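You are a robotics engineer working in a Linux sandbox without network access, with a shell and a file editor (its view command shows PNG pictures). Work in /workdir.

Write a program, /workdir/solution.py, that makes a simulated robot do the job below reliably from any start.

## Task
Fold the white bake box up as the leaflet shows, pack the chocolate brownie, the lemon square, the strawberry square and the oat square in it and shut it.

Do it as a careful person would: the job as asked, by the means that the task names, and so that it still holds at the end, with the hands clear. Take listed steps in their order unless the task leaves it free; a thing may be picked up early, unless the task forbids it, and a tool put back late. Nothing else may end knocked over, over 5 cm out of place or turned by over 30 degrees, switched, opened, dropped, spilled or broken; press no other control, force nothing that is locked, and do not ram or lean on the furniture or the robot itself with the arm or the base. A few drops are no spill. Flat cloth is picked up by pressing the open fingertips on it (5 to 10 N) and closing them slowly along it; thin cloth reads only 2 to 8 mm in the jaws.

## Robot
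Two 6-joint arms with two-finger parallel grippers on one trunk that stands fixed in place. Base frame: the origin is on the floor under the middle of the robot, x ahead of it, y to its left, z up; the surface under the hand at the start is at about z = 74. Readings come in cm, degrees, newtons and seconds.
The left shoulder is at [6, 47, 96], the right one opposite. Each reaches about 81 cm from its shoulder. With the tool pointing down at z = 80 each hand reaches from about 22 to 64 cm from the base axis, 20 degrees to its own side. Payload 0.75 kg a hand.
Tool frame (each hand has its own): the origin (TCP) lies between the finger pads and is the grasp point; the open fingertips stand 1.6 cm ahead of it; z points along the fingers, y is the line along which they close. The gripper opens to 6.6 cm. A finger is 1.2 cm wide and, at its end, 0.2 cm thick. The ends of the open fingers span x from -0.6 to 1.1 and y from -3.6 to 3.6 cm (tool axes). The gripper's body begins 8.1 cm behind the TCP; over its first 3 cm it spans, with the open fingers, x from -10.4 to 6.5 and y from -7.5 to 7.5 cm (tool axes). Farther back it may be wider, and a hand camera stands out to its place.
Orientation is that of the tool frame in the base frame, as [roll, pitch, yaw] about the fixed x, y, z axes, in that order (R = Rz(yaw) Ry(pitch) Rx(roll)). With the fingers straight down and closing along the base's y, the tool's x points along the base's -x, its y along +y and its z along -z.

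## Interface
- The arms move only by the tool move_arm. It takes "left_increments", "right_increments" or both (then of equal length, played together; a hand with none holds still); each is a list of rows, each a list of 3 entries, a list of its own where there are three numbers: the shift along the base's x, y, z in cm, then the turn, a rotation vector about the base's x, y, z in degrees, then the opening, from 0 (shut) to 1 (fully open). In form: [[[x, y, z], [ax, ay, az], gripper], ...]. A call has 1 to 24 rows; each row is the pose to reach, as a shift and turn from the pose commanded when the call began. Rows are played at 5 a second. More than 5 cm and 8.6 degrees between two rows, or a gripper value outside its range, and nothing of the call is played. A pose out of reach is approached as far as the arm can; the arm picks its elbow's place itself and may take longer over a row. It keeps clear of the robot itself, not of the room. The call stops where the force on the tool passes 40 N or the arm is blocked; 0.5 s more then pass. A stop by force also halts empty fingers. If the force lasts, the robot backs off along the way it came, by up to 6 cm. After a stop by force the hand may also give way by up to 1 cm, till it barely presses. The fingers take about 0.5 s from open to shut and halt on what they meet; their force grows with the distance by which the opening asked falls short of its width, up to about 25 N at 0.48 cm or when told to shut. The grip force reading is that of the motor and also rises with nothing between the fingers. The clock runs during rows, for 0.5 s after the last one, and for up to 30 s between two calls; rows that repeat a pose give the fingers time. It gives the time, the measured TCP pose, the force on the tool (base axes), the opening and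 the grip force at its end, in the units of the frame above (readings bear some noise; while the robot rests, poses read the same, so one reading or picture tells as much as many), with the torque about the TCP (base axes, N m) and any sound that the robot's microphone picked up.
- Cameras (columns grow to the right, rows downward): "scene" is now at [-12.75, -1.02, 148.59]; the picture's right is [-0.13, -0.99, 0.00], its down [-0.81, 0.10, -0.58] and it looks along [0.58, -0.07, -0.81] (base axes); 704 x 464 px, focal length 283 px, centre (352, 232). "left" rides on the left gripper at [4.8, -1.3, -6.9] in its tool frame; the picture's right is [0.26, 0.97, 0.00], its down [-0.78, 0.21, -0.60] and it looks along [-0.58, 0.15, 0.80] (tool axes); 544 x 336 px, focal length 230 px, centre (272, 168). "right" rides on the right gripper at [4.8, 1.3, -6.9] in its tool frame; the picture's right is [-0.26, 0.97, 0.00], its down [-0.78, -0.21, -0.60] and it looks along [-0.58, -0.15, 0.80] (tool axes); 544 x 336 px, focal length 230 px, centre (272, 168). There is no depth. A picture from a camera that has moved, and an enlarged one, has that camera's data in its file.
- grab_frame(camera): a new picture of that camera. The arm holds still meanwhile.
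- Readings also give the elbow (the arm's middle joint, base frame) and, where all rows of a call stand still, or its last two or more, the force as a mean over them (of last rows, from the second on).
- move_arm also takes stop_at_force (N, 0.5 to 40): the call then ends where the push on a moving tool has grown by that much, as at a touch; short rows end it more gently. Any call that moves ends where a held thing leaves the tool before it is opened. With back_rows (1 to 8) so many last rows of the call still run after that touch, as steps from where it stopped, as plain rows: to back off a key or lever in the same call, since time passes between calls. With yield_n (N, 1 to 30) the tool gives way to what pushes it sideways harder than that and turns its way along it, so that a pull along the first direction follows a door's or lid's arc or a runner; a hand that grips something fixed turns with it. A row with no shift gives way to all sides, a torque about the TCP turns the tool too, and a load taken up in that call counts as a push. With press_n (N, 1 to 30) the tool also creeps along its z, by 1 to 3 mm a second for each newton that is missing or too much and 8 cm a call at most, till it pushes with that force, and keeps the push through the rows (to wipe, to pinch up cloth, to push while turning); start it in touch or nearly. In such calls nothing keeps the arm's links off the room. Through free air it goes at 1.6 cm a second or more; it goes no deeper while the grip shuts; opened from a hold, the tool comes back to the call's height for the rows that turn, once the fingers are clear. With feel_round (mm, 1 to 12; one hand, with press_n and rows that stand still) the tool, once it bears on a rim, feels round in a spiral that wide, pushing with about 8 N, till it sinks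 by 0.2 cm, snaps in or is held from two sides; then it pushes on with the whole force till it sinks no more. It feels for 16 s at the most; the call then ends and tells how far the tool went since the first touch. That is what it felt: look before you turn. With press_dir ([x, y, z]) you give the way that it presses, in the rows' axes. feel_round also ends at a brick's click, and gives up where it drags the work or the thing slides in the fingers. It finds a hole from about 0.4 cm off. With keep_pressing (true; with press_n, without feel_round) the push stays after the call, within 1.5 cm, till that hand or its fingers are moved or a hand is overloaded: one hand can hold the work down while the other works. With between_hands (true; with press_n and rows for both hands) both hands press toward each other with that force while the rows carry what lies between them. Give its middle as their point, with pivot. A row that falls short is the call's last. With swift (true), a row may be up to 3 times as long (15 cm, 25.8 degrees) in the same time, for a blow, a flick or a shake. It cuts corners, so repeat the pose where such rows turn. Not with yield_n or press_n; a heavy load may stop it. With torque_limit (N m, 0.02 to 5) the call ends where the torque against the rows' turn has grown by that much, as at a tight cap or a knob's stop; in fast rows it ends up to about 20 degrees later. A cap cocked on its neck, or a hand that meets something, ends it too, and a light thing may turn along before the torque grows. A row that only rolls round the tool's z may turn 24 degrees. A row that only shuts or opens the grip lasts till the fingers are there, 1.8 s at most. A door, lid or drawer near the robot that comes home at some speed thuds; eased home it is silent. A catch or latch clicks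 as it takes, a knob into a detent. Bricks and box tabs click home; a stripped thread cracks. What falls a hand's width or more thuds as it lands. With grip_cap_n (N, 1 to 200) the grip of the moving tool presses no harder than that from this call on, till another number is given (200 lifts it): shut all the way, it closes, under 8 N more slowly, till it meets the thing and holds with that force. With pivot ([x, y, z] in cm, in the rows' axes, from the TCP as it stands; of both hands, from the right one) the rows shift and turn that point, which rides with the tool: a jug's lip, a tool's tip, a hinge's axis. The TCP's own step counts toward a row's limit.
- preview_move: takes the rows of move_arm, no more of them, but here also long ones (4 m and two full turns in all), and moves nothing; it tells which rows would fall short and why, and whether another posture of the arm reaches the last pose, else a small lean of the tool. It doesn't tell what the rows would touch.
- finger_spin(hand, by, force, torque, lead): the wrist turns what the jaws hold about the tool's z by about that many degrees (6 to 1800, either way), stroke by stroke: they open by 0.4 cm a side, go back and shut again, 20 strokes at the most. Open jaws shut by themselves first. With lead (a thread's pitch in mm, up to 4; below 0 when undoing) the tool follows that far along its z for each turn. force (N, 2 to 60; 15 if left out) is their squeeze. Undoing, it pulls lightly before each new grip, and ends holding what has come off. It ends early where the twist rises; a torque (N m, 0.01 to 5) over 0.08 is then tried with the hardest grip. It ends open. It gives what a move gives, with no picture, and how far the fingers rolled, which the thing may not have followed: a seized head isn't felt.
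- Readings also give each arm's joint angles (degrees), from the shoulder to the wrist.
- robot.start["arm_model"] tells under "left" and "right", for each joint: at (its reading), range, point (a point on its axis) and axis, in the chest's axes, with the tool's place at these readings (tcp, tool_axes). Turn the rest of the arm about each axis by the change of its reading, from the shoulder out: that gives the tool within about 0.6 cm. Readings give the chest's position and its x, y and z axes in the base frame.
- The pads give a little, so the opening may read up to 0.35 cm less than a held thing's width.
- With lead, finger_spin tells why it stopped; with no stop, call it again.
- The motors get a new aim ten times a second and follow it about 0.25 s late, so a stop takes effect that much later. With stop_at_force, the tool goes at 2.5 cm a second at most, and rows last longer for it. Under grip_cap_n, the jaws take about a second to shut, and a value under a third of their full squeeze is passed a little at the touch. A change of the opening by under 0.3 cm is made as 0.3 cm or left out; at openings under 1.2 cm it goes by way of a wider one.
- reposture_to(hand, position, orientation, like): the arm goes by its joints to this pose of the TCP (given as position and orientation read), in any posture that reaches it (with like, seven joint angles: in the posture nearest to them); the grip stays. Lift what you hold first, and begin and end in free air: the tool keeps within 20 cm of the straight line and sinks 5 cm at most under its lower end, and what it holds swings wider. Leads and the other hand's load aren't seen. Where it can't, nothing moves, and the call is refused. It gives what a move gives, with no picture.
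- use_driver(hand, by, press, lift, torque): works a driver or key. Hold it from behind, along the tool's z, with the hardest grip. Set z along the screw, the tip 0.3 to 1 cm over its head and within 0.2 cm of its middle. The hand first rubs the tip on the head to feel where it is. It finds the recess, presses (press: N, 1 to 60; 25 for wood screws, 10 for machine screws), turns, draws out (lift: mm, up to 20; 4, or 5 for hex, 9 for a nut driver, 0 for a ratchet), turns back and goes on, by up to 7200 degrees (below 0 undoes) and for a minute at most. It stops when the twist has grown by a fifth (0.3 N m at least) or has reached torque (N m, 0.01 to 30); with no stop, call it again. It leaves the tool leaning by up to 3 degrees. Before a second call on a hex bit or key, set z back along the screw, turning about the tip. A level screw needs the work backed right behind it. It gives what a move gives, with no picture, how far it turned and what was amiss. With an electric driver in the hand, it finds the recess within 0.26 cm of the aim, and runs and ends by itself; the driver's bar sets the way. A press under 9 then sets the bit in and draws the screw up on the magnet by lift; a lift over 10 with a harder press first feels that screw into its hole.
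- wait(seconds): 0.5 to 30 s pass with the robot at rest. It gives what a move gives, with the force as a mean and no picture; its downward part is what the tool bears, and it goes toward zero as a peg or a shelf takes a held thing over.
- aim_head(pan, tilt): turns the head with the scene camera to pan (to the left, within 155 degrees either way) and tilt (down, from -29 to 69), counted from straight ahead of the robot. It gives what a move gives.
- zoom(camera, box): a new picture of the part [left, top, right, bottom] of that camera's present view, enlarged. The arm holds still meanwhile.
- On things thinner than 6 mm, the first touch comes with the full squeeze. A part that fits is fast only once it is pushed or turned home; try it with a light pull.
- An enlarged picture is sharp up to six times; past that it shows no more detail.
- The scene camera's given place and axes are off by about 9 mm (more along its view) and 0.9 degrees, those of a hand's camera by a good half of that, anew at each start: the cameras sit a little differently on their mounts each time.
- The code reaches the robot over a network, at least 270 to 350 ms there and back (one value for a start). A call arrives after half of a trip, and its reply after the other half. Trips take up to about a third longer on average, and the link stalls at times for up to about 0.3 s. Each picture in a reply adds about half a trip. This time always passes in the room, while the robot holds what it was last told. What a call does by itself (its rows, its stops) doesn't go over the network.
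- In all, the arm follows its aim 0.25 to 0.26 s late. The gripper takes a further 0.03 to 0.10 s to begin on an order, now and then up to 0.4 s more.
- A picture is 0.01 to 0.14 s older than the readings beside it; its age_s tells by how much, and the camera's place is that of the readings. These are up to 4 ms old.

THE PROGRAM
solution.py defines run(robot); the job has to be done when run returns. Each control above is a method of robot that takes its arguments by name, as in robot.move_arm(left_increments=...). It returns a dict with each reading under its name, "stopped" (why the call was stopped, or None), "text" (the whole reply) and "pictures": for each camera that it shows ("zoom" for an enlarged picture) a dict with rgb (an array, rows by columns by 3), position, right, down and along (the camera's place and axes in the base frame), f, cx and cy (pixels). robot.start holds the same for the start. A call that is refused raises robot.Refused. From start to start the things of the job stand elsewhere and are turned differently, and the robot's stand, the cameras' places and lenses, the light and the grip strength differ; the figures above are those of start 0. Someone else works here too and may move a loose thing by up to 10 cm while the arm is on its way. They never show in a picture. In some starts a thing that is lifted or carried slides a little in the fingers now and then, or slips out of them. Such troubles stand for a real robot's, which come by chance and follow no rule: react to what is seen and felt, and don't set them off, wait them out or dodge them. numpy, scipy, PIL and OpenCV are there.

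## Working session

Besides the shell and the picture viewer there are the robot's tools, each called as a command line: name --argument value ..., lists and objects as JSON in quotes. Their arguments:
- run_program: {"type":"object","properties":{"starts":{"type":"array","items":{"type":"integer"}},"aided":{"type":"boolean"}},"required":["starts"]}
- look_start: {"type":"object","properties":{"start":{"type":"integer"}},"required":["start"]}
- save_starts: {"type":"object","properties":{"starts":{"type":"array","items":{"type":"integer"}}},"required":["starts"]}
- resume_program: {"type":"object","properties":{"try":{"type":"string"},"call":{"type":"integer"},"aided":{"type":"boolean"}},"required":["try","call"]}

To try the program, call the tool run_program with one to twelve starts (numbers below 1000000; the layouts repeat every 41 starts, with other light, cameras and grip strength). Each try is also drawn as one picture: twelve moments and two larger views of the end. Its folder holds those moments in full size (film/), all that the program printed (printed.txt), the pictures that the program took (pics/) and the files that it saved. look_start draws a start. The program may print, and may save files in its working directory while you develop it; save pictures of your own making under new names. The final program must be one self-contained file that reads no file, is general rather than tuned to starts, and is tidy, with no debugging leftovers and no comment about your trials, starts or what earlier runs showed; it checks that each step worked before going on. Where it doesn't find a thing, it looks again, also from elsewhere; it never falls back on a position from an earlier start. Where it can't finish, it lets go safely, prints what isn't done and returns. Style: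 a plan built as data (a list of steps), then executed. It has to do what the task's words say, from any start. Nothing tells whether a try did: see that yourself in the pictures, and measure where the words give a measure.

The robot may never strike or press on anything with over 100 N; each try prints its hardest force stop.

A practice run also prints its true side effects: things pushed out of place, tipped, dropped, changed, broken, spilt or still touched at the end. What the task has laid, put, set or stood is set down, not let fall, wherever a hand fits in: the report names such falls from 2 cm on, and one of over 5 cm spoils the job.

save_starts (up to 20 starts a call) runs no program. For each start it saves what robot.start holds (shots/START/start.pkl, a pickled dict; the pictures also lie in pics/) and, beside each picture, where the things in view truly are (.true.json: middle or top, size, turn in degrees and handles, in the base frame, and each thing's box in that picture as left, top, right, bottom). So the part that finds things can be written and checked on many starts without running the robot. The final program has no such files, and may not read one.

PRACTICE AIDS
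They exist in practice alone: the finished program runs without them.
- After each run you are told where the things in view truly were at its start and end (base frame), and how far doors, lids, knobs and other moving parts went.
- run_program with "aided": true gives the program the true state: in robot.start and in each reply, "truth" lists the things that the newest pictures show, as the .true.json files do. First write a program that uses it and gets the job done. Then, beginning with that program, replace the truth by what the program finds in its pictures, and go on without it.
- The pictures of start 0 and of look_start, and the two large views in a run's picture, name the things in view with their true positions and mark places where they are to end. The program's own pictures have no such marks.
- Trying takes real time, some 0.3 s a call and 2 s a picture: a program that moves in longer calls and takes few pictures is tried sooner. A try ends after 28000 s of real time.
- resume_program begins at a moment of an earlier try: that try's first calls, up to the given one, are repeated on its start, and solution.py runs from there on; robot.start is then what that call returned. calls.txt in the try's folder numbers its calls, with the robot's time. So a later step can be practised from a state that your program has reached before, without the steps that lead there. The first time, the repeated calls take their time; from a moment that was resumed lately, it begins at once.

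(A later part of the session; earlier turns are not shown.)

```bash
cd /workdir && awk -v a=398 -v b=430 '$1>=a&&$1<=b&&$1!="#"' runs/087_start0/detail.txt | cut -c1-150; echo; awk -v a=485 -v b=541 '$1>=a&&$1<=b&&$1!="#"' runs/087_start0/detail.txt | cut -c1-150 | grep -E "stroke|take_stand"; echo; awk -v a=398 -v b=517 '$1>=a&&$1<=b&&$1!="#"' runs/087_start4/detail.txt | cut -c1-150 | grep -E "stroke|flatten"
```

```text
398 withdraw R 4.3,-15.3,16.8 e 3.8,3.9,10.2 w6.61 g0 F3,5,-2 box 0.3,0.0,-0.1 
400 travel R -8.2,-79.4,37.6 e 3.4,3.7,10.5 w6.61 g0 F3,-1,1 box 0.3,0.0,-0.1 
402 travel L -0.1,-13.0,7.3 e -0.1,0.1,0.0 w6.61 g0 F-2,3,1 box 0.3,0.0,-0.1 
404 take_stand L -0.2,-13.1,1.1 e -0.2,-0.0,-0.0 w6.61 g0 F-3,3,2 box 0.3,0.0,-0.1 
405 take_stand L -0.1,-13.3,0.3 e -0.1,-0.2,0.0 w6.47 g0 F-3,5,26 box 0.3,0.0,-0.1 
406 stroke L -0.1,-13.6,0.3 e 0.0,-0.2,0.0 w5.63 g11 F1,-1,21 box 0.3,-0.3,-0.1 
407 stroke L -0.1,-13.7,0.3 e 0.0,-0.2,-0.1 w5.57 g13 F6,-6,19 box 0.3,-0.3,-0.1 iw=8 wt=8
408 stroke L -0.2,-14.1,0.4 e -0.1,-0.2,-0.2 w4.73 g4 F6,-6,21 box 0.3,0.1,-0.1 iw=17 rfe=83 lbe=92 rbe=91
409 leave_stand L -0.2,-13.1,0.3 e -0.0,0.3,0.0 w6.55 g0 F-5,5,2 box 0.3,0.8,-0.1 iw=2 wt=0
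410 leave_stand L -0.3,-13.0,7.1 e -0.1,0.3,-0.3 w6.55 g0 F-0,1,-2 box 0.3,0.8,-0.1 
412 travel L -15.4,32.8,27.1 e -0.1,0.2,0.1 w6.55 g0 F3,2,2 box 0.3,0.8,-0.1 
415 travel L -0.1,-12.9,7.5 e -0.1,0.1,0.2 w6.55 g0 F1,-1,2 box 0.3,0.0,-0.0 
417 take_stand L -0.3,-12.8,1.1 e -0.3,0.3,-0.0 w6.55 g0 F-4,5,2 box 0.3,0.0,-0.0 
418 home_in L -0.3,-12.7,0.7 e -0.3,0.4,-0.4 w6.55 g0 F-4,3,1 box 0.3,0.0,-0.0 
419 home_in L 0.0,-13.2,1.2 e 0.1,-0.1,0.1 w6.55 g0 F-0,1,-2 box 0.3,0.0,-0.0 
420 take_stand L 0.2,-13.4,0.3 e 0.2,-0.3,0.0 w6.55 g0 F0,1,23 box 0.3,0.0,-0.0 
421 stroke L 0.2,-13.7,0.3 e 0.1,-0.2,0.0 w5.54 g12 F-4,5,27 box 0.3,-0.3,-0.0 
422 stroke L 0.2,-13.7,0.3 e 0.0,-0.2,-0.1 w5.49 g14 F4,-4,21 box 0.3,-0.3,-0.0 iw=10 wt=7
423 stroke L 0.1,-14.2,0.4 e -0.1,-0.3,-0.2 w4.59 g2 F7,-7,18 box 0.4,0.1,-0.0 iw=19 wt=6
424 leave_stand L 0.0,-13.2,0.3 e -0.1,0.2,0.0 w6.61 g0 F-4,6,4 box 0.3,0.9,-0.0 iw=4 wt=0
425 leave_stand L -0.0,-13.3,7.0 e -0.2,0.1,-0.3 w6.61 g0 F-1,2,-3 box 0.3,0.8,-0.0 
427 travel L -15.2,31.7,27.0 e 0.2,-0.0,-0.0 w6.61 g0 F3,2,1 box 0.3,0.8,-0.0 
429 travel L 0.3,11.9,3.5 e 0.3,-0.2,0.2 w6.61 g0 F2,0,2 box 0.3,0.0,0.4 

488 take_stand L -0.1,-12.8,1.0 e -0.1,0.3,-0.1 w6.61 g0 F-3,3,2 box 0.3,0.1,0.3 
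491 take_stand L 0.1,-13.2,0.3 e 0.1,-0.1,-0.0 w6.61 g0 F-2,3,27 box 0.3,0.1,0.3 
492 stroke L 0.1,-13.3,0.3 e 0.1,0.0,-0.0 w5.74 g12 F2,-0,25 box 0.3,-0.0,0.3 
493 stroke L 0.1,-13.2,0.3 e 0.1,0.1,-0.1 w5.68 g8 F3,-1,22 box 0.3,-0.0,0.3 iw=14 wt=7
494 stroke L 0.1,-13.3,0.3 e 0.0,0.1,-0.1 w5.57 g9 F5,-3,19 box 0.3,-0.0,0.3 iw=22 wt=13
495 stroke L 0.0,-13.6,0.4 e -0.0,-0.1,-0.3 w4.98 g5 F4,-6,14 box 0.3,0.2,0.3 iw=32 wt=12
496 stroke L 0.0,-13.7,0.4 e -0.0,-0.1,-0.5 w4.76 g5 F2,-8,23 box 0.3,0.3,0.3 iw=45 wt=8
512 take_stand L -0.0,-12.9,1.5 e -0.0,-0.0,0.4 w6.61 g0 F2,-2,2 box 0.3,0.1,-0.1 
515 take_stand L 0.3,-13.1,0.3 e 0.3,-0.2,0.0 w6.61 g0 F1,-1,21 box 0.3,0.1,-0.1 
516 stroke L 0.4,-13.3,0.3 e 0.1,0.0,0.0 w5.46 g12 F-7,8,24 box 0.3,-0.1,-0.1 
517 stroke L 0.4,-13.3,0.3 e 0.1,0.1,-0.1 w5.35 g7 F3,-1,24 box 0.3,-0.1,-0.1 iw=29 wt=4
518 stroke L 0.4,-13.6,0.3 e 0.1,-0.1,-0.2 w4.90 g5 F5,-7,21 box 0.3,-0.1,-0.1 iw=38 wt=7 rfe=81 rs=81
519 stroke L -0.3,-13.9,0.4 e -0.5,-0.2,-0.4 w4.48 g0 F-2,-2,24 box 0.5,0.1,-0.1 iw=46 wt=9 rfe=85 rs=89
520 stroke L -0.2,-13.8,0.4 e -0.5,-0.2,-0.5 w4.37 g0 F-5,-2,24 box 1.1,0.1,-2.1 iw=56 wt=10 rfe=84 rs=85
529 take_stand L 0.1,-12.9,1.4 e 0.1,-0.2,0.3 w6.58 g0 F1,-1,2 box 0.3,-0.0,0.2 
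531 take_stand L -0.1,-12.6,0.3 e -0.1,0.1,-0.0 w6.61 g1 F-0,1,28 box 0.3,-0.0,0.2 
532 stroke L -0.1,-12.6,0.3 e 0.0,0.2,0.0 w5.74 g12 F1,-0,22 box 0.3,-0.0,0.2 
533 stroke L -0.1,-12.7,0.3 e 0.0,0.2,-0.1 w5.54 g8 F2,-1,20 box 0.3,-0.0,0.2 iw=38 wt=3
534 stroke L -0.1,-12.9,0.4 e 0.0,0.2,-0.2 w5.04 g5 F5,-6,17 box 0.3,-0.0,0.2 iw=49 wt=6
535 stroke L -0.2,-13.0,0.3 e -0.1,0.1,-0.4 w4.73 g2 F6,-6,17 box 0.3,0.1,0.2 iw=59 wt=8
536 stroke L -0.3,-13.0,0.4 e -0.2,0.1,-0.5 w4.26 g0 F4,-7,19 box 0.2,0.3,0.2 iw=74 wt=4 rfe=83

408 stroke L 0.1,-13.5,0.3 e 0.0,-0.2,0.0 w5.72 g12 F-2,3,26 box 0.3,-0.2,0.1 rbe=92
409 stroke L 0.0,-14.0,0.4 e -0.0,-0.3,-0.0 w4.92 g11 F3,-5,19 box 0.3,0.0,0.1 wt=5 iw=9
410 stroke L 0.1,-14.0,0.4 e -0.0,-0.3,-0.2 w4.88 g10 F6,-6,19 box 0.3,0.0,0.1 wt=9 iw=16
411 stroke L 0.1,-14.0,0.4 e -0.0,-0.3,-0.2 w4.84 g8 F7,-9,20 box 0.3,0.0,0.1 iw=27
412 stroke L 0.0,-13.9,0.5 e -0.0,-0.2,-0.3 w4.76 g6 F3,-8,21 box 0.4,0.1,0.1 iw=38
423 stroke L 0.0,-13.0,0.3 e 0.0,0.1,0.0 w5.76 g11 F0,0,27 box 0.3,-0.0,0.4 
424 stroke L 0.0,-13.0,0.3 e 0.0,0.1,-0.1 w5.64 g7 F3,-1,22 box 0.3,-0.0,0.4 wt=5 iw=25
425 stroke L 0.0,-13.0,0.4 e 0.0,0.2,-0.1 w5.48 g7 F3,-0,23 box 0.3,-0.0,0.4 wt=9 iw=34
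426 stroke L -0.0,-13.3,0.4 e -0.0,0.1,-0.3 w5.00 g5 F4,-4,15 box 0.3,0.1,0.4 wt=10 iw=45
427 stroke L -0.1,-13.5,0.5 e -0.1,0.0,-0.5 w4.36 g0 F2,-7,21 box 0.3,0.9,-0.6 wt=2 iw=56 lbe=91
445 stroke L -0.0,-12.8,0.3 e 0.1,0.1,0.0 w5.68 g12 F-1,3,25 box 0.3,-0.1,0.6 
446 stroke L -0.0,-12.8,0.4 e 0.1,0.1,-0.0 w5.44 g9 F0,0,20 box 0.3,-0.1,0.6 wt=3 iw=40
447 stroke L -0.0,-13.0,0.4 e 0.0,0.2,-0.2 w4.88 g5 F3,-0,20 box 0.3,-0.1,0.6 wt=6 iw=53
448 stroke L -0.0,-13.1,0.4 e 0.0,0.1,-0.4 w4.52 g0 F4,-2,19 box 0.3,-0.1,0.6 wt=12 iw=62
449 stroke L -0.1,-13.2,0.4 e -0.1,0.0,-0.5 w4.08 g0 F3,-7,22 box 0.3,0.1,-0.4 wt=6 iw=77
460 stroke L -0.0,-12.3,0.3 e 0.1,0.4,-0.0 w4.96 g4 F0,3,25 box 0.4,-0.1,0.6 wt=2 iw=49
461 stroke L -0.0,-12.3,0.3 e 0.1,0.4,-0.1 w4.52 g2 F-0,3,19 box 0.4,-0.2,0.6 wt=5 iw=62
462 stroke L -0.0,-12.3,0.4 e 0.1,0.4,-0.3 w4.20 g0 F2,2,18 box 0.4,-0.2,0.6 wt=8 iw=73
463 stroke L 0.0,-12.3,0.4 e 0.1,0.3,-0.4 w3.88 g0 F2,1,16 box 0.4,-0.2,0.6 wt=10 iw=83
464 stroke L 0.0,-12.4,0.4 e 0.1,0.1,-0.5 w3.44 g0 F1,-1,17 box 0.4,-0.2,0.6 iw=96
474 stroke L 0.0,-11.8,0.3 e 0.1,0.3,0.0 w4.92 g4 F-1,3,20 box 0.3,-0.2,0.4 wt=2 iw=57
475 stroke L 0.0,-11.8,0.3 e 0.1,0.3,-0.1 w4.40 g2 F2,1,18 box 0.3,-0.3,0.4 wt=5 iw=71
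476 stroke L 0.0,-11.8,0.4 e 0.1,-0.2,-0.0 w4.96 g0 F5,-7,14 box 0.3,-0.2,0.4 iw=73
477 stroke L 0.0,-11.8,0.4 e 0.0,-0.3,-0.0 w4.92 g0 F5,-7,14 box 0.3,-0.2,0.4 wt=6 iw=80
478 stroke L 0.0,-11.8,0.4 e 0.1,-0.3,-0.1 w4.44 g0 F1,-7,18 box 0.3,-0.2,0.4 wt=9 iw=91
479 stroke L 0.0,-11.8,0.4 e 0.0,-0.3,-0.0 w2.88 g0 F3,-9,22 box 0.3,-0.2,0.4 wt=10 iw=109
480 stroke L 0.0,-11.8,0.4 e 0.0,-0.3,-0.1 w1.24 g0 F2,-9,28 box 0.3,-0.2,0.4 wt=7 iw=148
481 stroke L 0.0,-11.8,0.4 e 0.0,-0.3,-0.1 w1.24 g0 F2,-10,28 box 0.3,-0.2,0.4 
490 stroke L -0.0,-9.0,0.3 e 0.0,-0.1,0.0 w6.00 g0 F1,-1,18 box 0.3,-0.1,0.2 
491 stroke L 0.1,-9.0,0.3 e 0.1,-0.0,-0.1 w6.44 g0 F3,-2,16 box 0.3,0.0,0.2 
492 stroke L 0.0,-9.0,0.3 e 0.0,-0.0,-0.1 w6.40 g0 F3,-3,14 box 0.3,0.0,0.2 wt=2 iw=90
493 stroke L 0.0,-9.1,0.3 e -0.0,-0.0,-0.1 w6.36 g0 F3,-3,13 box 0.3,0.0,0.2 iw=96
494 stroke L 0.1,-9.0,0.4 e 0.0,-0.1,-0.1 w6.28 g0 F-1,-4,19 box 0.3,0.0,0.2 fw=2 iw=100
495 stroke L 0.0,-9.2,0.4 e 0.0,-0.2,-0.2 w4.44 g0 F1,-6,26 box 0.3,-0.2,0.2 fw=0 wt=3 iw=123
496 stroke L 0.0,-9.3,0.4 e 0.0,-0.3,-0.1 w2.92 g0 F-0,-4,32 box 0.3,-0.2,0.2 wt=5 iw=143
497 stroke L 0.0,-9.3,0.4 e -0.0,-0.3,-0.1 w2.40 g0 F1,-9,21 box 0.3,-0.2,0.2 wt=8 iw=148
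506 stroke L -0.0,-9.1,0.3 e 0.0,-0.1,0.0 w5.60 g0 F1,-3,19 box 0.3,-0.1,0.1 
507 stroke L -0.0,-9.1,0.4 e 0.0,-0.0,-0.0 w6.32 g0 F3,-2,18 box 0.3,-0.1,0.1 
508 stroke L -0.0,-9.1,0.4 e 0.0,-0.0,-0.0 w6.52 g0 F3,-2,18 box 0.3,-0.1,0.1 iw=88
509 stroke L -0.0,-9.1,0.4 e 0.0,-0.1,-0.0 w6.48 g0 F0,-2,12 box 0.3,-0.1,0.1 wt=2 iw=94
510 stroke L 0.0,-9.1,0.4 e 0.0,-0.2,-0.0 w6.40 g0 F-1,-2,20 box 0.3,-0.1,0.1 iw=98
511 stroke L 0.0,-9.2,0.4 e 0.1,-0.1,-0.2 w4.40 g0 F-1,-1,30 box 0.3,-0.2,0.1 wt=3 iw=124
512 stroke L -0.0,-9.3,0.4 e 0.0,-0.2,-0.1 w2.96 g0 F-1,-4,26 box 0.3,-0.2,0.1 wt=6 iw=142
513 stroke L -0.0,-9.3,0.4 e 0.0,-0.2,-0.1 w2.32 g0 F-1,-6,25 box 0.3,-0.2,0.1 wt=7 iw=150
```

```bash
cd /workdir && d(){ awk -v a=$2 -v b=$3 '$1>=a&&$1<=b&&$1!="#"' runs/$1/detail.txt | cut -c1-130 | grep -E "stroke|flatten"; echo; }; d 087_start4 88 119; d 087_start4 141 173; d 087_start0 84 98;  d 087_start0 138 151; d 087_start3 100 114; d 087_start3 195 209; d 087_start4 754 771; d 087_start4 829 875; d 087_start4 943 1017
```

```text
96 stroke L 7.2,-0.1,0.3 e 0.1,-0.0,0.0 w5.92 g13 F-3,1,26 box 0.5,0.1,-0.5 
97 stroke L 7.2,-0.1,0.3 e 0.1,-0.1,-0.0 w5.84 g16 F4,-1,19 box 0.5,0.1,0.5 rs=16
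98 stroke L 7.4,-0.1,0.3 e -0.3,0.0,-0.3 w4.44 g0 F2,-2,20 box 0.4,0.2,0.5 rs=5
110 stroke L 7.0,-0.1,0.3 e 0.1,-0.0,-0.0 w6.08 g12 F1,-0,26 box 0.5,0.1,-0.3 
111 stroke L 7.0,-0.1,0.4 e 0.1,-0.0,-0.0 w5.96 g8 F3,-1,20 box 0.5,0.1,-0.3 rs=21
112 stroke L 7.0,-0.1,0.4 e 0.1,-0.0,-0.1 w5.84 g9 F5,-4,21 box 0.5,0.1,-0.3 rs=34
113 stroke L 7.1,-0.1,0.4 e 0.1,-0.0,-0.1 w5.60 g7 F6,-2,24 box 0.4,0.1,-0.3 rs=47
114 stroke L 7.1,-0.2,0.4 e 0.1,-0.0,-0.1 w5.32 g6 F8,-1,21 box 0.3,0.1,0.7 rs=57

147 stroke L -7.4,0.1,0.3 e -0.3,0.0,-0.0 w5.84 g12 F-1,-0,25 box 0.1,0.2,-0.5 
148 stroke L -7.5,0.1,0.3 e -0.3,0.0,-0.0 w5.60 g16 F-6,2,23 box 0.1,0.2,-0.5 ls=16
149 stroke L -8.0,0.1,0.3 e -0.5,0.0,-0.2 w5.04 g9 F-9,2,24 box 0.2,0.2,-0.5 ls=25
150 stroke L -8.1,0.1,0.4 e -0.6,0.0,-0.3 w4.80 g10 F-14,5,28 box 0.2,0.2,-0.5 ls=35
153 stroke L -7.9,-0.0,0.4 e -0.3,-0.0,-0.6 w4.00 g0 F-11,3,23 box 0.7,0.1,-0.5 ls=14
164 stroke L -7.1,0.1,0.3 e -0.1,0.1,-0.0 w5.92 g12 F-1,0,21 box 0.2,0.1,-0.1 
165 stroke L -7.1,0.1,0.3 e -0.1,0.0,-0.0 w5.76 g9 F-2,1,22 box 0.2,0.1,-0.1 ls=30
166 stroke L -7.1,0.1,0.3 e -0.1,0.1,-0.1 w5.60 g8 F-7,3,26 box 0.2,0.1,-0.1 ls=43
167 stroke L -7.0,0.1,0.4 e -0.1,0.1,-0.1 w5.40 g9 F-9,4,30 box 0.2,0.1,-0.1 ls=55
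168 stroke L -7.0,0.1,0.4 e -0.0,0.0,-0.2 w5.12 g9 F-11,6,31 box 0.2,0.1,-0.1 ls=68

91 stroke L 7.3,-0.0,0.2 e 0.3,0.0,-0.1 w5.85 g11 F-2,0,23 box 0.5,0.1,0.6 
92 stroke L 7.3,-0.0,0.3 e 0.2,0.0,-0.1 w5.77 g15 F6,-3,22 box 0.5,0.1,0.6 rs=16
93 stroke L 7.5,0.0,0.3 e -0.2,0.0,-0.3 w4.45 g0 F0,-3,24 box 0.4,0.1,0.6 rs=8

144 stroke L -7.4,0.3,0.3 e -0.3,0.0,-0.0 w5.80 g12 F-1,-5,26 box 0.2,0.1,0.2 
145 stroke L -7.4,0.3,0.3 e -0.3,0.0,-0.1 w5.71 g13 F-4,1,20 box 0.2,0.1,0.2 ls=16
146 stroke L -8.0,0.4,0.3 e -0.4,0.1,-0.4 w4.48 g0 F-6,1,22 box 0.6,0.2,0.2 ls=7

106 stroke L 7.1,0.1,0.2 e 0.2,-0.0,-0.1 w6.09 g12 F4,-0,23 box -0.3,0.1,-0.1 
107 stroke L 7.1,0.1,0.3 e 0.2,0.0,-0.1 w6.00 g15 F9,-3,20 box -0.3,0.1,-0.1 rs=17
108 stroke L 7.1,0.1,0.3 e 0.1,-0.0,-0.1 w5.88 g14 F11,-4,22 box -0.3,0.1,-0.1 rs=30
109 stroke L 7.5,0.3,0.3 e -0.1,0.2,-0.6 w4.17 g0 F9,-4,22 box -1.3,0.2,-0.1 rs=12

201 stroke L -7.3,0.1,0.3 e -0.2,0.0,-0.0 w5.82 g12 F-0,-3,26 box -0.7,0.1,-0.4 
202 stroke L -7.3,0.1,0.3 e -0.2,-0.0,-0.1 w5.73 g15 F-5,0,20 box -0.7,0.1,-0.4 ls=16
203 stroke L -7.3,0.2,0.3 e -0.2,0.0,-0.1 w5.64 g14 F-7,1,25 box -0.7,0.1,-0.4 ls=28
204 stroke L -8.0,0.2,0.3 e -0.3,0.1,-0.5 w4.20 g0 F-8,2,29 box -0.2,0.2,0.6 ls=11

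760 stroke L -6.2,23.3,0.3 e -0.2,0.0,-0.0 w5.80 g10 F3,-3,24 box 0.2,0.1,0.3 
761 stroke L -6.4,23.3,0.3 e -0.3,-0.0,-0.1 w5.52 g16 F-3,-1,24 box 0.2,0.1,0.3 llw=18
762 stroke L -6.6,23.3,0.3 e -0.4,0.0,-0.2 w5.12 g13 F-9,-0,28 box 0.2,0.1,0.3 llw=32
763 stroke L -7.1,23.3,0.3 e -0.7,-0.0,-0.3 w4.60 g9 F-15,1,31 box 0.2,0.1,0.3 llw=42
764 stroke L -6.9,23.3,0.4 e -0.6,-0.0,-0.4 w4.20 g11 F-15,2,29 box 0.6,0.1,0.3 llw=50

836 stroke L 6.1,23.2,0.2 e 0.2,-0.0,-0.0 w5.88 g12 F-0,-1,21 box 0.5,0.1,-0.1 
837 stroke L 6.1,23.2,0.3 e 0.2,-0.0,-0.0 w5.84 g16 F3,-1,21 box 0.5,0.1,-0.1 rlw=11
838 stroke L 6.1,23.2,0.3 e 0.1,-0.0,-0.1 w5.76 g16 F5,-2,21 box 0.5,0.1,-0.1 rlw=17
839 stroke L 6.1,23.2,0.3 e 0.1,-0.0,-0.1 w5.72 g16 F7,-0,22 box 0.5,0.1,-0.1 rlw=24
840 stroke L 6.3,23.3,0.3 e -0.2,0.0,-0.3 w4.44 g0 F1,-3,24 box 0.4,0.1,0.9 rlw=9
851 stroke L 5.7,23.3,0.3 e 0.1,-0.0,-0.1 w6.24 g12 F-0,-2,24 box 0.5,0.0,0.1 rlw=10
852 stroke L 5.7,23.3,0.3 e 0.1,-0.0,-0.1 w6.04 g8 F2,-1,23 box 0.5,0.0,0.1 rlw=28
853 stroke L 5.6,23.3,0.4 e 0.0,-0.0,-0.1 w5.76 g7 F1,-1,22 box 0.5,0.0,0.1 rlw=45
854 stroke L 5.9,23.2,0.5 e 0.2,-0.1,-0.1 w5.24 g6 F8,1,14 box 0.5,0.0,0.1 rlw=59
855 stroke L 5.8,23.1,0.5 e 0.1,-0.2,-0.3 w4.48 g6 F11,0,20 box 0.1,-0.2,1.1 rlw=63
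866 stroke L 5.4,23.2,0.3 e -0.0,-0.0,-0.1 w5.76 g10 F-3,-0,25 box 0.4,0.0,0.4 rlw=32
867 stroke L 5.4,23.2,0.4 e -0.1,-0.0,-0.2 w5.28 g7 F-2,-1,20 box 0.4,0.0,0.4 rlw=51
868 stroke L 5.6,23.2,0.4 e -0.1,-0.0,-0.2 w4.64 g4 F1,-2,15 box 0.4,0.0,0.4 rlw=69
869 stroke L 6.0,23.1,0.4 e 0.2,-0.0,-0.3 w3.76 g0 F9,-1,14 box 0.3,-0.1,1.4 rlw=75
870 stroke L 5.8,23.0,0.4 e -0.0,-0.2,-0.4 w3.12 g2 F8,2,16 box -0.0,-0.4,2.4 llw=95 rlw=80

948 stroke L -0.2,28.6,0.2 e 0.0,0.4,-0.0 w5.48 g12 F2,5,30 box 0.3,0.2,0.1 
949 stroke L -0.3,28.8,0.3 e -0.2,0.2,-0.1 w4.72 g0 F0,4,15 box 0.4,0.0,0.1 rbe=91
958 stroke L -0.1,28.6,0.3 e -0.0,0.3,-0.0 w5.52 g12 F1,3,23 box 0.4,0.2,-0.1 
959 stroke L -0.2,28.9,0.3 e -0.2,0.3,-0.2 w4.64 g0 F-0,3,13 box 0.4,-0.0,0.9 
976 stroke L -0.0,28.6,0.3 e -0.0,0.4,-0.0 w5.56 g13 F1,4,29 box 0.3,0.3,0.2 
977 stroke L -0.2,28.9,0.3 e -0.2,0.3,-0.2 w4.72 g0 F-1,2,12 box 0.4,-0.0,0.2 
986 stroke L -0.1,28.7,0.2 e 0.0,0.4,-0.0 w5.44 g12 F3,4,27 box 0.4,0.3,-0.0 
987 stroke L -0.3,28.7,0.3 e -0.2,0.3,-0.1 w5.12 g11 F1,4,15 box 0.5,0.1,1.0 lf=17
988 stroke L -0.3,28.9,0.3 e -0.1,0.4,-0.3 w4.80 g7 F-0,7,22 box 0.5,-0.0,1.0 lf=29
989 stroke L -0.3,29.0,0.3 e -0.1,0.6,-0.4 w4.60 g7 F-1,8,26 box 0.5,-0.0,1.0 lf=40
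990 stroke L -0.3,29.1,0.4 e -0.1,0.8,-0.5 w4.20 g9 F-4,13,28 box 0.5,-0.1,1.0 lf=49
1009 stroke L -0.0,27.5,0.3 e -0.0,0.0,-0.0 w6.16 g13 F-0,0,21 box 0.4,0.1,0.5 lf=22
1010 stroke L -0.1,27.8,0.3 e -0.0,0.1,-0.1 w5.68 g7 F-0,2,15 box 0.4,0.1,0.5 lf=39
1011 stroke L -0.1,27.7,0.3 e -0.0,0.1,-0.1 w5.32 g8 F-1,3,22 box 0.4,0.1,0.5 lf=55
1012 stroke L -0.0,27.7,0.4 e 0.0,0.2,-0.1 w4.84 g8 F-5,6,25 box 0.4,0.1,0.5 lf=71
1013 stroke L -0.0,27.7,0.4 e -0.0,-0.1,-0.4 w3.32 g0 F-2,4,22 box 0.4,0.1,0.5 lf=103
```

```bash
cd /workdir && d(){ awk -v a=$2 -v b=$3 '$1>=a&&$1<=b&&$1!="#"' runs/$1/detail.txt | cut -c1-150 | grep -E "$4"; echo; }; d 087_start4 195 313 "sweep|bear|home"; d 087_start0 222 242 "sweep|bear|home"; d 087_start3 247 362 "sweep|bear|home|hold"; d 087_start3 396 490 "fold_ear|bear"
```

```text
200 bear_down R -0.0,-16.4,0.5 e -0.0,-0.1,-0.2 w6.60 g0 F-1,-3,16 box 0.4,0.2,0.1 
204 sweep L 13.9,-0.1,0.6 e -0.0,-0.1,-0.1 w0.00 g26 F-1,0,1 box 0.4,0.2,0.1 
205 sweep L 6.3,-0.0,1.7 e 0.9,-0.0,0.8 w0.00 g26 F8,0,15 box -0.0,0.2,1.1 rfe=-5 rs=139 rbe=-5
206 sweep L 11.1,0.1,7.3 e 0.0,0.1,-0.3 w0.00 g25 F-1,-0,-3 box -0.2,0.3,1.1 rfe=-1 rs=76 rbe=-1
213 sweep L 11.0,-0.0,3.8 e 0.1,-0.0,0.0 w0.00 g0 F1,-0,1 box 0.4,0.2,-0.4 
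214 sweep L 6.3,-0.1,1.8 e 0.8,-0.1,1.0 w0.00 g0 F7,-1,22 box 0.4,0.2,-0.4 rfe=-11 rs=142 rbe=-11
215 sweep L 11.1,0.2,7.4 e 0.0,0.2,-0.2 w0.00 g0 F-1,-1,-2 box 0.1,0.2,0.6 rfe=-3 rs=82 rbe=-3
222 sweep L 10.6,-0.1,3.9 e 0.1,-0.1,0.0 w0.00 g26 F0,-0,1 box 0.3,0.1,-0.2 
223 sweep L 6.4,-0.2,1.6 e 0.7,-0.2,1.0 w0.00 g26 F4,1,26 box 0.3,0.1,-0.2 rfe=-14 rs=144 rbe=-14
224 sweep L 11.1,0.2,7.5 e 0.1,0.2,-0.1 w0.00 g26 F-1,-0,-2 box 0.1,0.2,0.8 rfe=-5 rs=84 rbe=-5
242 bear_down R -0.2,-16.3,0.5 e -0.2,-0.0,-0.2 w6.60 g0 F-2,-2,15 box 0.4,0.2,-0.0 
246 sweep L -13.2,-0.0,1.6 e -0.0,-0.0,0.1 w0.00 g0 F1,-1,2 box 0.4,0.2,-0.0 
247 sweep L -5.6,-0.0,2.4 e 0.0,0.0,0.0 w0.00 g0 F-1,-1,6 box 0.6,0.1,-0.0 ls=140 lbe=-9 lfe=-9
248 sweep L -10.7,-0.2,8.5 e 0.3,-0.2,0.9 w0.00 g0 F-1,0,-3 box 2.7,-0.1,-4.0 ls=76 lbe=-1 lfe=-1
268 home_in R 0.6,-15.8,2.3 e 0.6,0.5,0.9 w6.60 g0 F1,1,2 box 0.3,0.2,-0.0 
269 home_in R 0.2,-16.3,1.4 e 0.2,-0.0,0.1 w6.60 g0 F2,1,0 box 0.3,0.2,-0.0 
270 bear_down R -0.1,-16.6,0.5 e -0.1,-0.3,-0.1 w6.60 g0 F1,4,13 box 0.3,0.2,-0.0 
271 bear_down R -0.1,-16.6,0.5 e -0.1,-0.3,-0.2 w6.60 g0 F1,1,18 box 0.3,0.2,-0.0 
275 sweep L -10.9,-0.0,3.8 e -0.0,-0.0,0.0 w0.00 g0 F1,-1,2 box 0.3,0.2,-0.0 
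276 sweep L -5.5,-0.0,2.5 e 0.0,0.0,0.0 w0.00 g0 F-1,-1,4 box 0.4,0.1,-0.0 ls=141 lbe=-11 lfe=-11
277 sweep L -10.8,-0.2,8.5 e 0.3,-0.2,0.8 w0.00 g0 F-1,1,-4 box 1.9,-0.0,-3.0 ls=80 lbe=-1 lfe=-1
297 home_in R 1.3,-14.6,4.6 e 1.2,1.6,3.2 w6.60 g0 F1,2,1 box 0.3,0.2,0.4 
298 home_in R -0.1,-16.6,1.6 e -0.1,-0.3,0.3 w6.60 g0 F1,2,1 box 0.3,0.2,0.4 
299 home_in R 0.9,-15.8,2.0 e 0.9,0.4,0.7 w6.60 g0 F-3,-5,1 box 0.3,0.2,0.4 
300 bear_down R 0.4,-16.4,0.5 e 0.4,-0.1,-0.2 w6.60 g0 F1,-0,12 box 0.3,0.2,0.4 
301 bear_down R 0.4,-16.5,0.5 e 0.3,-0.2,-0.2 w6.60 g0 F0,3,13 box 0.3,0.2,-0.6 
302 bear_down R 0.4,-16.5,0.5 e 0.3,-0.2,-0.2 w6.60 g0 F4,7,15 box 0.3,0.2,-0.6 
306 sweep L -10.6,0.0,3.8 e -0.1,0.0,-0.0 w0.00 g0 F1,1,3 box 0.3,0.1,-0.6 
307 sweep L -5.6,-0.0,2.5 e 0.0,0.0,0.0 w0.00 g0 F-2,-0,6 box 0.4,-0.0,-0.6 ls=142 lbe=-12 lfe=-12
308 sweep L -10.8,-0.1,8.5 e 0.2,-0.1,0.9 w0.00 g0 F-1,1,-3 box 1.9,-0.1,-2.6 ls=82 lbe=0 lfe=0

226 sweep L -13.4,-0.1,1.1 e 0.1,-0.0,-0.1 w0.03 g0 F1,-1,2 box 0.3,0.1,0.6 
227 sweep L -5.7,0.1,2.3 e 0.0,0.0,0.0 w0.00 g0 F-1,-1,6 box 0.4,0.1,-0.4 lfe=-12 ls=142 lbe=-13
228 sweep L -11.0,-0.3,8.4 e 0.0,-0.3,0.8 w0.03 g0 F0,-0,-3 box 2.1,-0.3,-4.4 lfe=-1 ls=76 lbe=-1
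237 sweep L -10.8,-0.2,3.8 e -0.0,-0.1,0.0 w0.00 g20 F1,-1,3 box 0.4,0.1,0.2 
238 sweep L -5.6,0.1,0.2 e -0.1,0.1,-0.6 w0.00 g20 F0,-2,2 box 4.5,-0.3,-0.8 ls=99
239 sweep L -11.0,-0.1,7.6 e 0.1,-0.1,-0.0 w0.00 g20 F1,-0,-2 box 4.8,-0.3,-1.8 ls=76

251 hold_down R -0.2,-16.2,1.5 e -0.2,0.1,0.2 w6.60 g0 F-5,-6,6 box -0.4,0.1,-0.1 
252 home_in R -0.1,-16.0,1.6 e -0.1,0.3,0.3 w6.60 g0 F-7,-7,8 box -0.4,0.1,-0.1 
253 home_in R -0.3,-16.0,1.4 e -0.3,0.3,0.0 w6.60 g0 F3,10,10 box -0.4,0.1,-0.1 
254 home_in R 0.3,-16.7,1.4 e 0.3,-0.4,0.1 w6.60 g0 F3,4,-2 box -0.4,0.1,-0.1 
255 bear_down R 0.2,-16.9,0.8 e 0.0,0.0,0.0 w6.60 g0 F1,-0,2 box -0.4,0.1,-0.1 
265 hold_down R -0.1,-16.3,1.2 e -0.1,0.0,-0.0 w6.60 g0 F-4,-5,2 box -0.4,0.1,-0.1 
266 bear_down R -0.3,-16.6,0.4 e -0.3,-0.3,-0.3 w6.60 g0 F1,2,21 box -0.4,0.1,-0.1 
270 sweep L 13.8,-0.1,0.9 e 0.2,-0.1,-0.2 w0.00 g0 F3,-0,1 box -0.4,0.1,-0.1 
271 sweep L 6.0,1.7,-0.0 e 0.5,1.7,-0.8 w0.00 g0 F10,6,12 box -7.9,-0.4,12.9 rs=8
272 sweep L 11.3,0.5,6.9 e 0.2,0.5,-0.7 w0.00 g0 F-2,0,-2 box -7.9,-0.4,12.9 rs=24
306 hold_down R -0.1,-16.2,1.4 e -0.1,0.1,0.1 w6.60 g0 F-4,-6,2 box -0.4,0.0,-0.2 
307 bear_down R -0.4,-16.4,0.4 e -0.4,-0.1,-0.2 w6.60 g0 F2,2,16 box -0.4,0.0,-0.2 
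311 sweep L 12.9,-0.0,2.0 e 0.1,-0.0,0.3 w0.00 g0 F-0,-1,2 box -0.4,0.0,-0.2 
312 sweep L 6.3,0.2,1.4 e 0.6,0.2,0.8 w0.00 g0 F6,-1,21 box -1.1,0.1,1.8 ls=49 rfe=-6 rs=140 rbe=-6
313 sweep L 11.2,0.5,7.5 e 0.1,0.5,-0.1 w0.00 g0 F-0,-0,-2 box -1.7,0.2,3.8 rfe=-1 rs=77 rbe=-1
330 hold_down R -0.2,-16.0,1.3 e -0.2,0.3,-0.0 w6.60 g0 F-4,-4,2 box -0.4,0.1,0.5 
331 home_in R -0.0,-16.1,1.0 e -0.1,0.2,-0.3 w6.60 g0 F6,7,-3 box -0.4,0.1,0.5 
332 home_in R -0.0,-16.3,1.4 e -0.1,0.0,0.1 w6.60 g0 F5,7,-3 box -0.4,0.1,0.5 
333 bear_down R -0.2,-16.5,0.4 e -0.2,-0.2,-0.3 w6.57 g0 F-6,-5,19 box -0.4,0.1,0.5 
337 sweep L 11.0,-0.2,4.0 e 0.0,-0.2,0.2 w0.06 g0 F1,-1,1 box -0.4,0.1,0.5 
338 home_in L 11.2,0.6,3.6 e 0.3,0.6,-0.1 w0.06 g0 F1,-1,2 box -0.4,0.1,0.5 
339 home_in L 10.8,-0.1,3.6 e -0.1,-0.1,-0.2 w0.06 g0 F7,-3,-3 box -0.4,0.1,0.5 
340 sweep L 6.6,0.0,1.6 e 0.8,0.0,0.9 w0.00 g0 F5,-0,25 box -0.6,0.1,0.5 rfe=-11 rs=142 rbe=-11
341 sweep L 11.3,0.5,7.7 e 0.2,0.5,0.1 w0.06 g0 F-2,0,-2 box -1.1,0.1,2.5 rfe=-2 rs=82 rbe=-2
348 sweep L -13.3,-0.0,1.3 e 0.1,-0.0,-0.0 w0.00 g0 F0,-1,1 box -0.4,0.0,0.3 
349 sweep L -4.7,-0.0,2.0 e 0.7,-0.0,1.1 w0.00 g0 F-9,7,29 box 0.5,0.0,-2.7 lfe=-16 ls=145 lbe=-16
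350 sweep L -10.8,-0.4,7.9 e 0.2,-0.4,0.3 w0.00 g0 F3,-1,-2 box 0.5,0.0,-2.7 lfe=-7 ls=80 lbe=-7
357 sweep L -10.5,-0.3,3.8 e 0.0,-0.3,0.0 w0.00 g0 F0,-1,2 box -0.5,0.1,-0.3 
358 sweep L -4.8,0.0,2.0 e 0.7,0.1,1.2 w0.00 g0 F-6,6,31 box -0.0,-0.0,-1.3 lfe=-27 ls=149 lbe=-27
359 sweep L -10.8,-0.5,7.8 e 0.3,-0.5,0.2 w0.00 g0 F3,-1,-3 box 0.1,-0.0,-1.3 lfe=-13 ls=86 lbe=-13

400 fold_ear L -11.2,-11.7,1.4 e 0.1,-0.1,0.2 w6.57 g0 F1,-1,1 box -0.5,0.1,-0.0 
401 fold_ear L -5.5,-9.5,1.9 e 0.1,-0.0,0.1 w6.57 g0 F4,-5,-2 box 2.3,0.4,-8.0 lfe=34 iw=1 fw=-2 ls=92
402 fold_ear L -7.4,-11.9,6.6 e 0.0,-0.2,0.1 w6.57 g0 F-1,0,-3 box 2.3,0.4,-8.0 lfe=17 ls=86
430 bear_down R -0.1,-16.6,0.4 e -0.1,-0.2,-0.2 w6.60 g0 F1,2,18 box -0.5,0.0,0.3 iw=0
434 fold_ear L -9.3,-12.5,1.7 e 0.1,-0.1,0.3 w6.57 g0 F-0,-0,2 box -0.5,0.0,0.3 
436 fold_ear L -5.2,-9.2,1.7 e 0.3,0.3,0.0 w6.57 g0 F4,-5,-2 box 2.9,0.5,-9.7 lfe=31 fw=-1 ls=92
437 fold_ear L -7.2,-11.7,6.5 e 0.0,0.0,-0.0 w6.57 g0 F-1,1,-3 box 2.9,0.5,-9.7 lfe=17 ls=86
472 bear_down R -0.3,-16.5,0.4 e -0.3,-0.2,-0.3 w6.60 g0 F3,3,18 box -0.5,0.1,0.0 
476 fold_ear L -9.3,-12.6,1.5 e 0.1,-0.2,0.1 w6.57 g0 F2,-2,1 box -0.5,0.1,0.0 
477 fold_ear L -5.3,-9.5,1.9 e 0.2,0.0,0.1 w6.57 g1 F4,-6,-2 box 0.4,0.2,-2.0 lfe=90 fw=-1 ls=92
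478 fold_ear L -7.5,-11.9,6.4 e -0.2,-0.2,-0.1 w6.57 g0 F0,1,-2 box 0.4,0.2,-3.0 lfe=46 fw=0 ls=87
485 fold_ear L -8.0,-13.4,2.7 e 0.1,-0.2,0.1 w3.06 g0 F1,-0,1 box -0.5,-0.0,-0.2 
486 fold_ear L -6.5,-5.2,2.6 e 0.5,0.3,0.1 w1.71 g0 F4,-4,-2 box -0.2,0.1,-1.2 lfe=159 ls=86
487 fold_ear L -5.9,-11.1,7.3 e -0.1,-0.2,-0.4 w4.32 g0 F-0,0,-2 box -0.2,0.1,-1.2 lfe=85 ls=80
```

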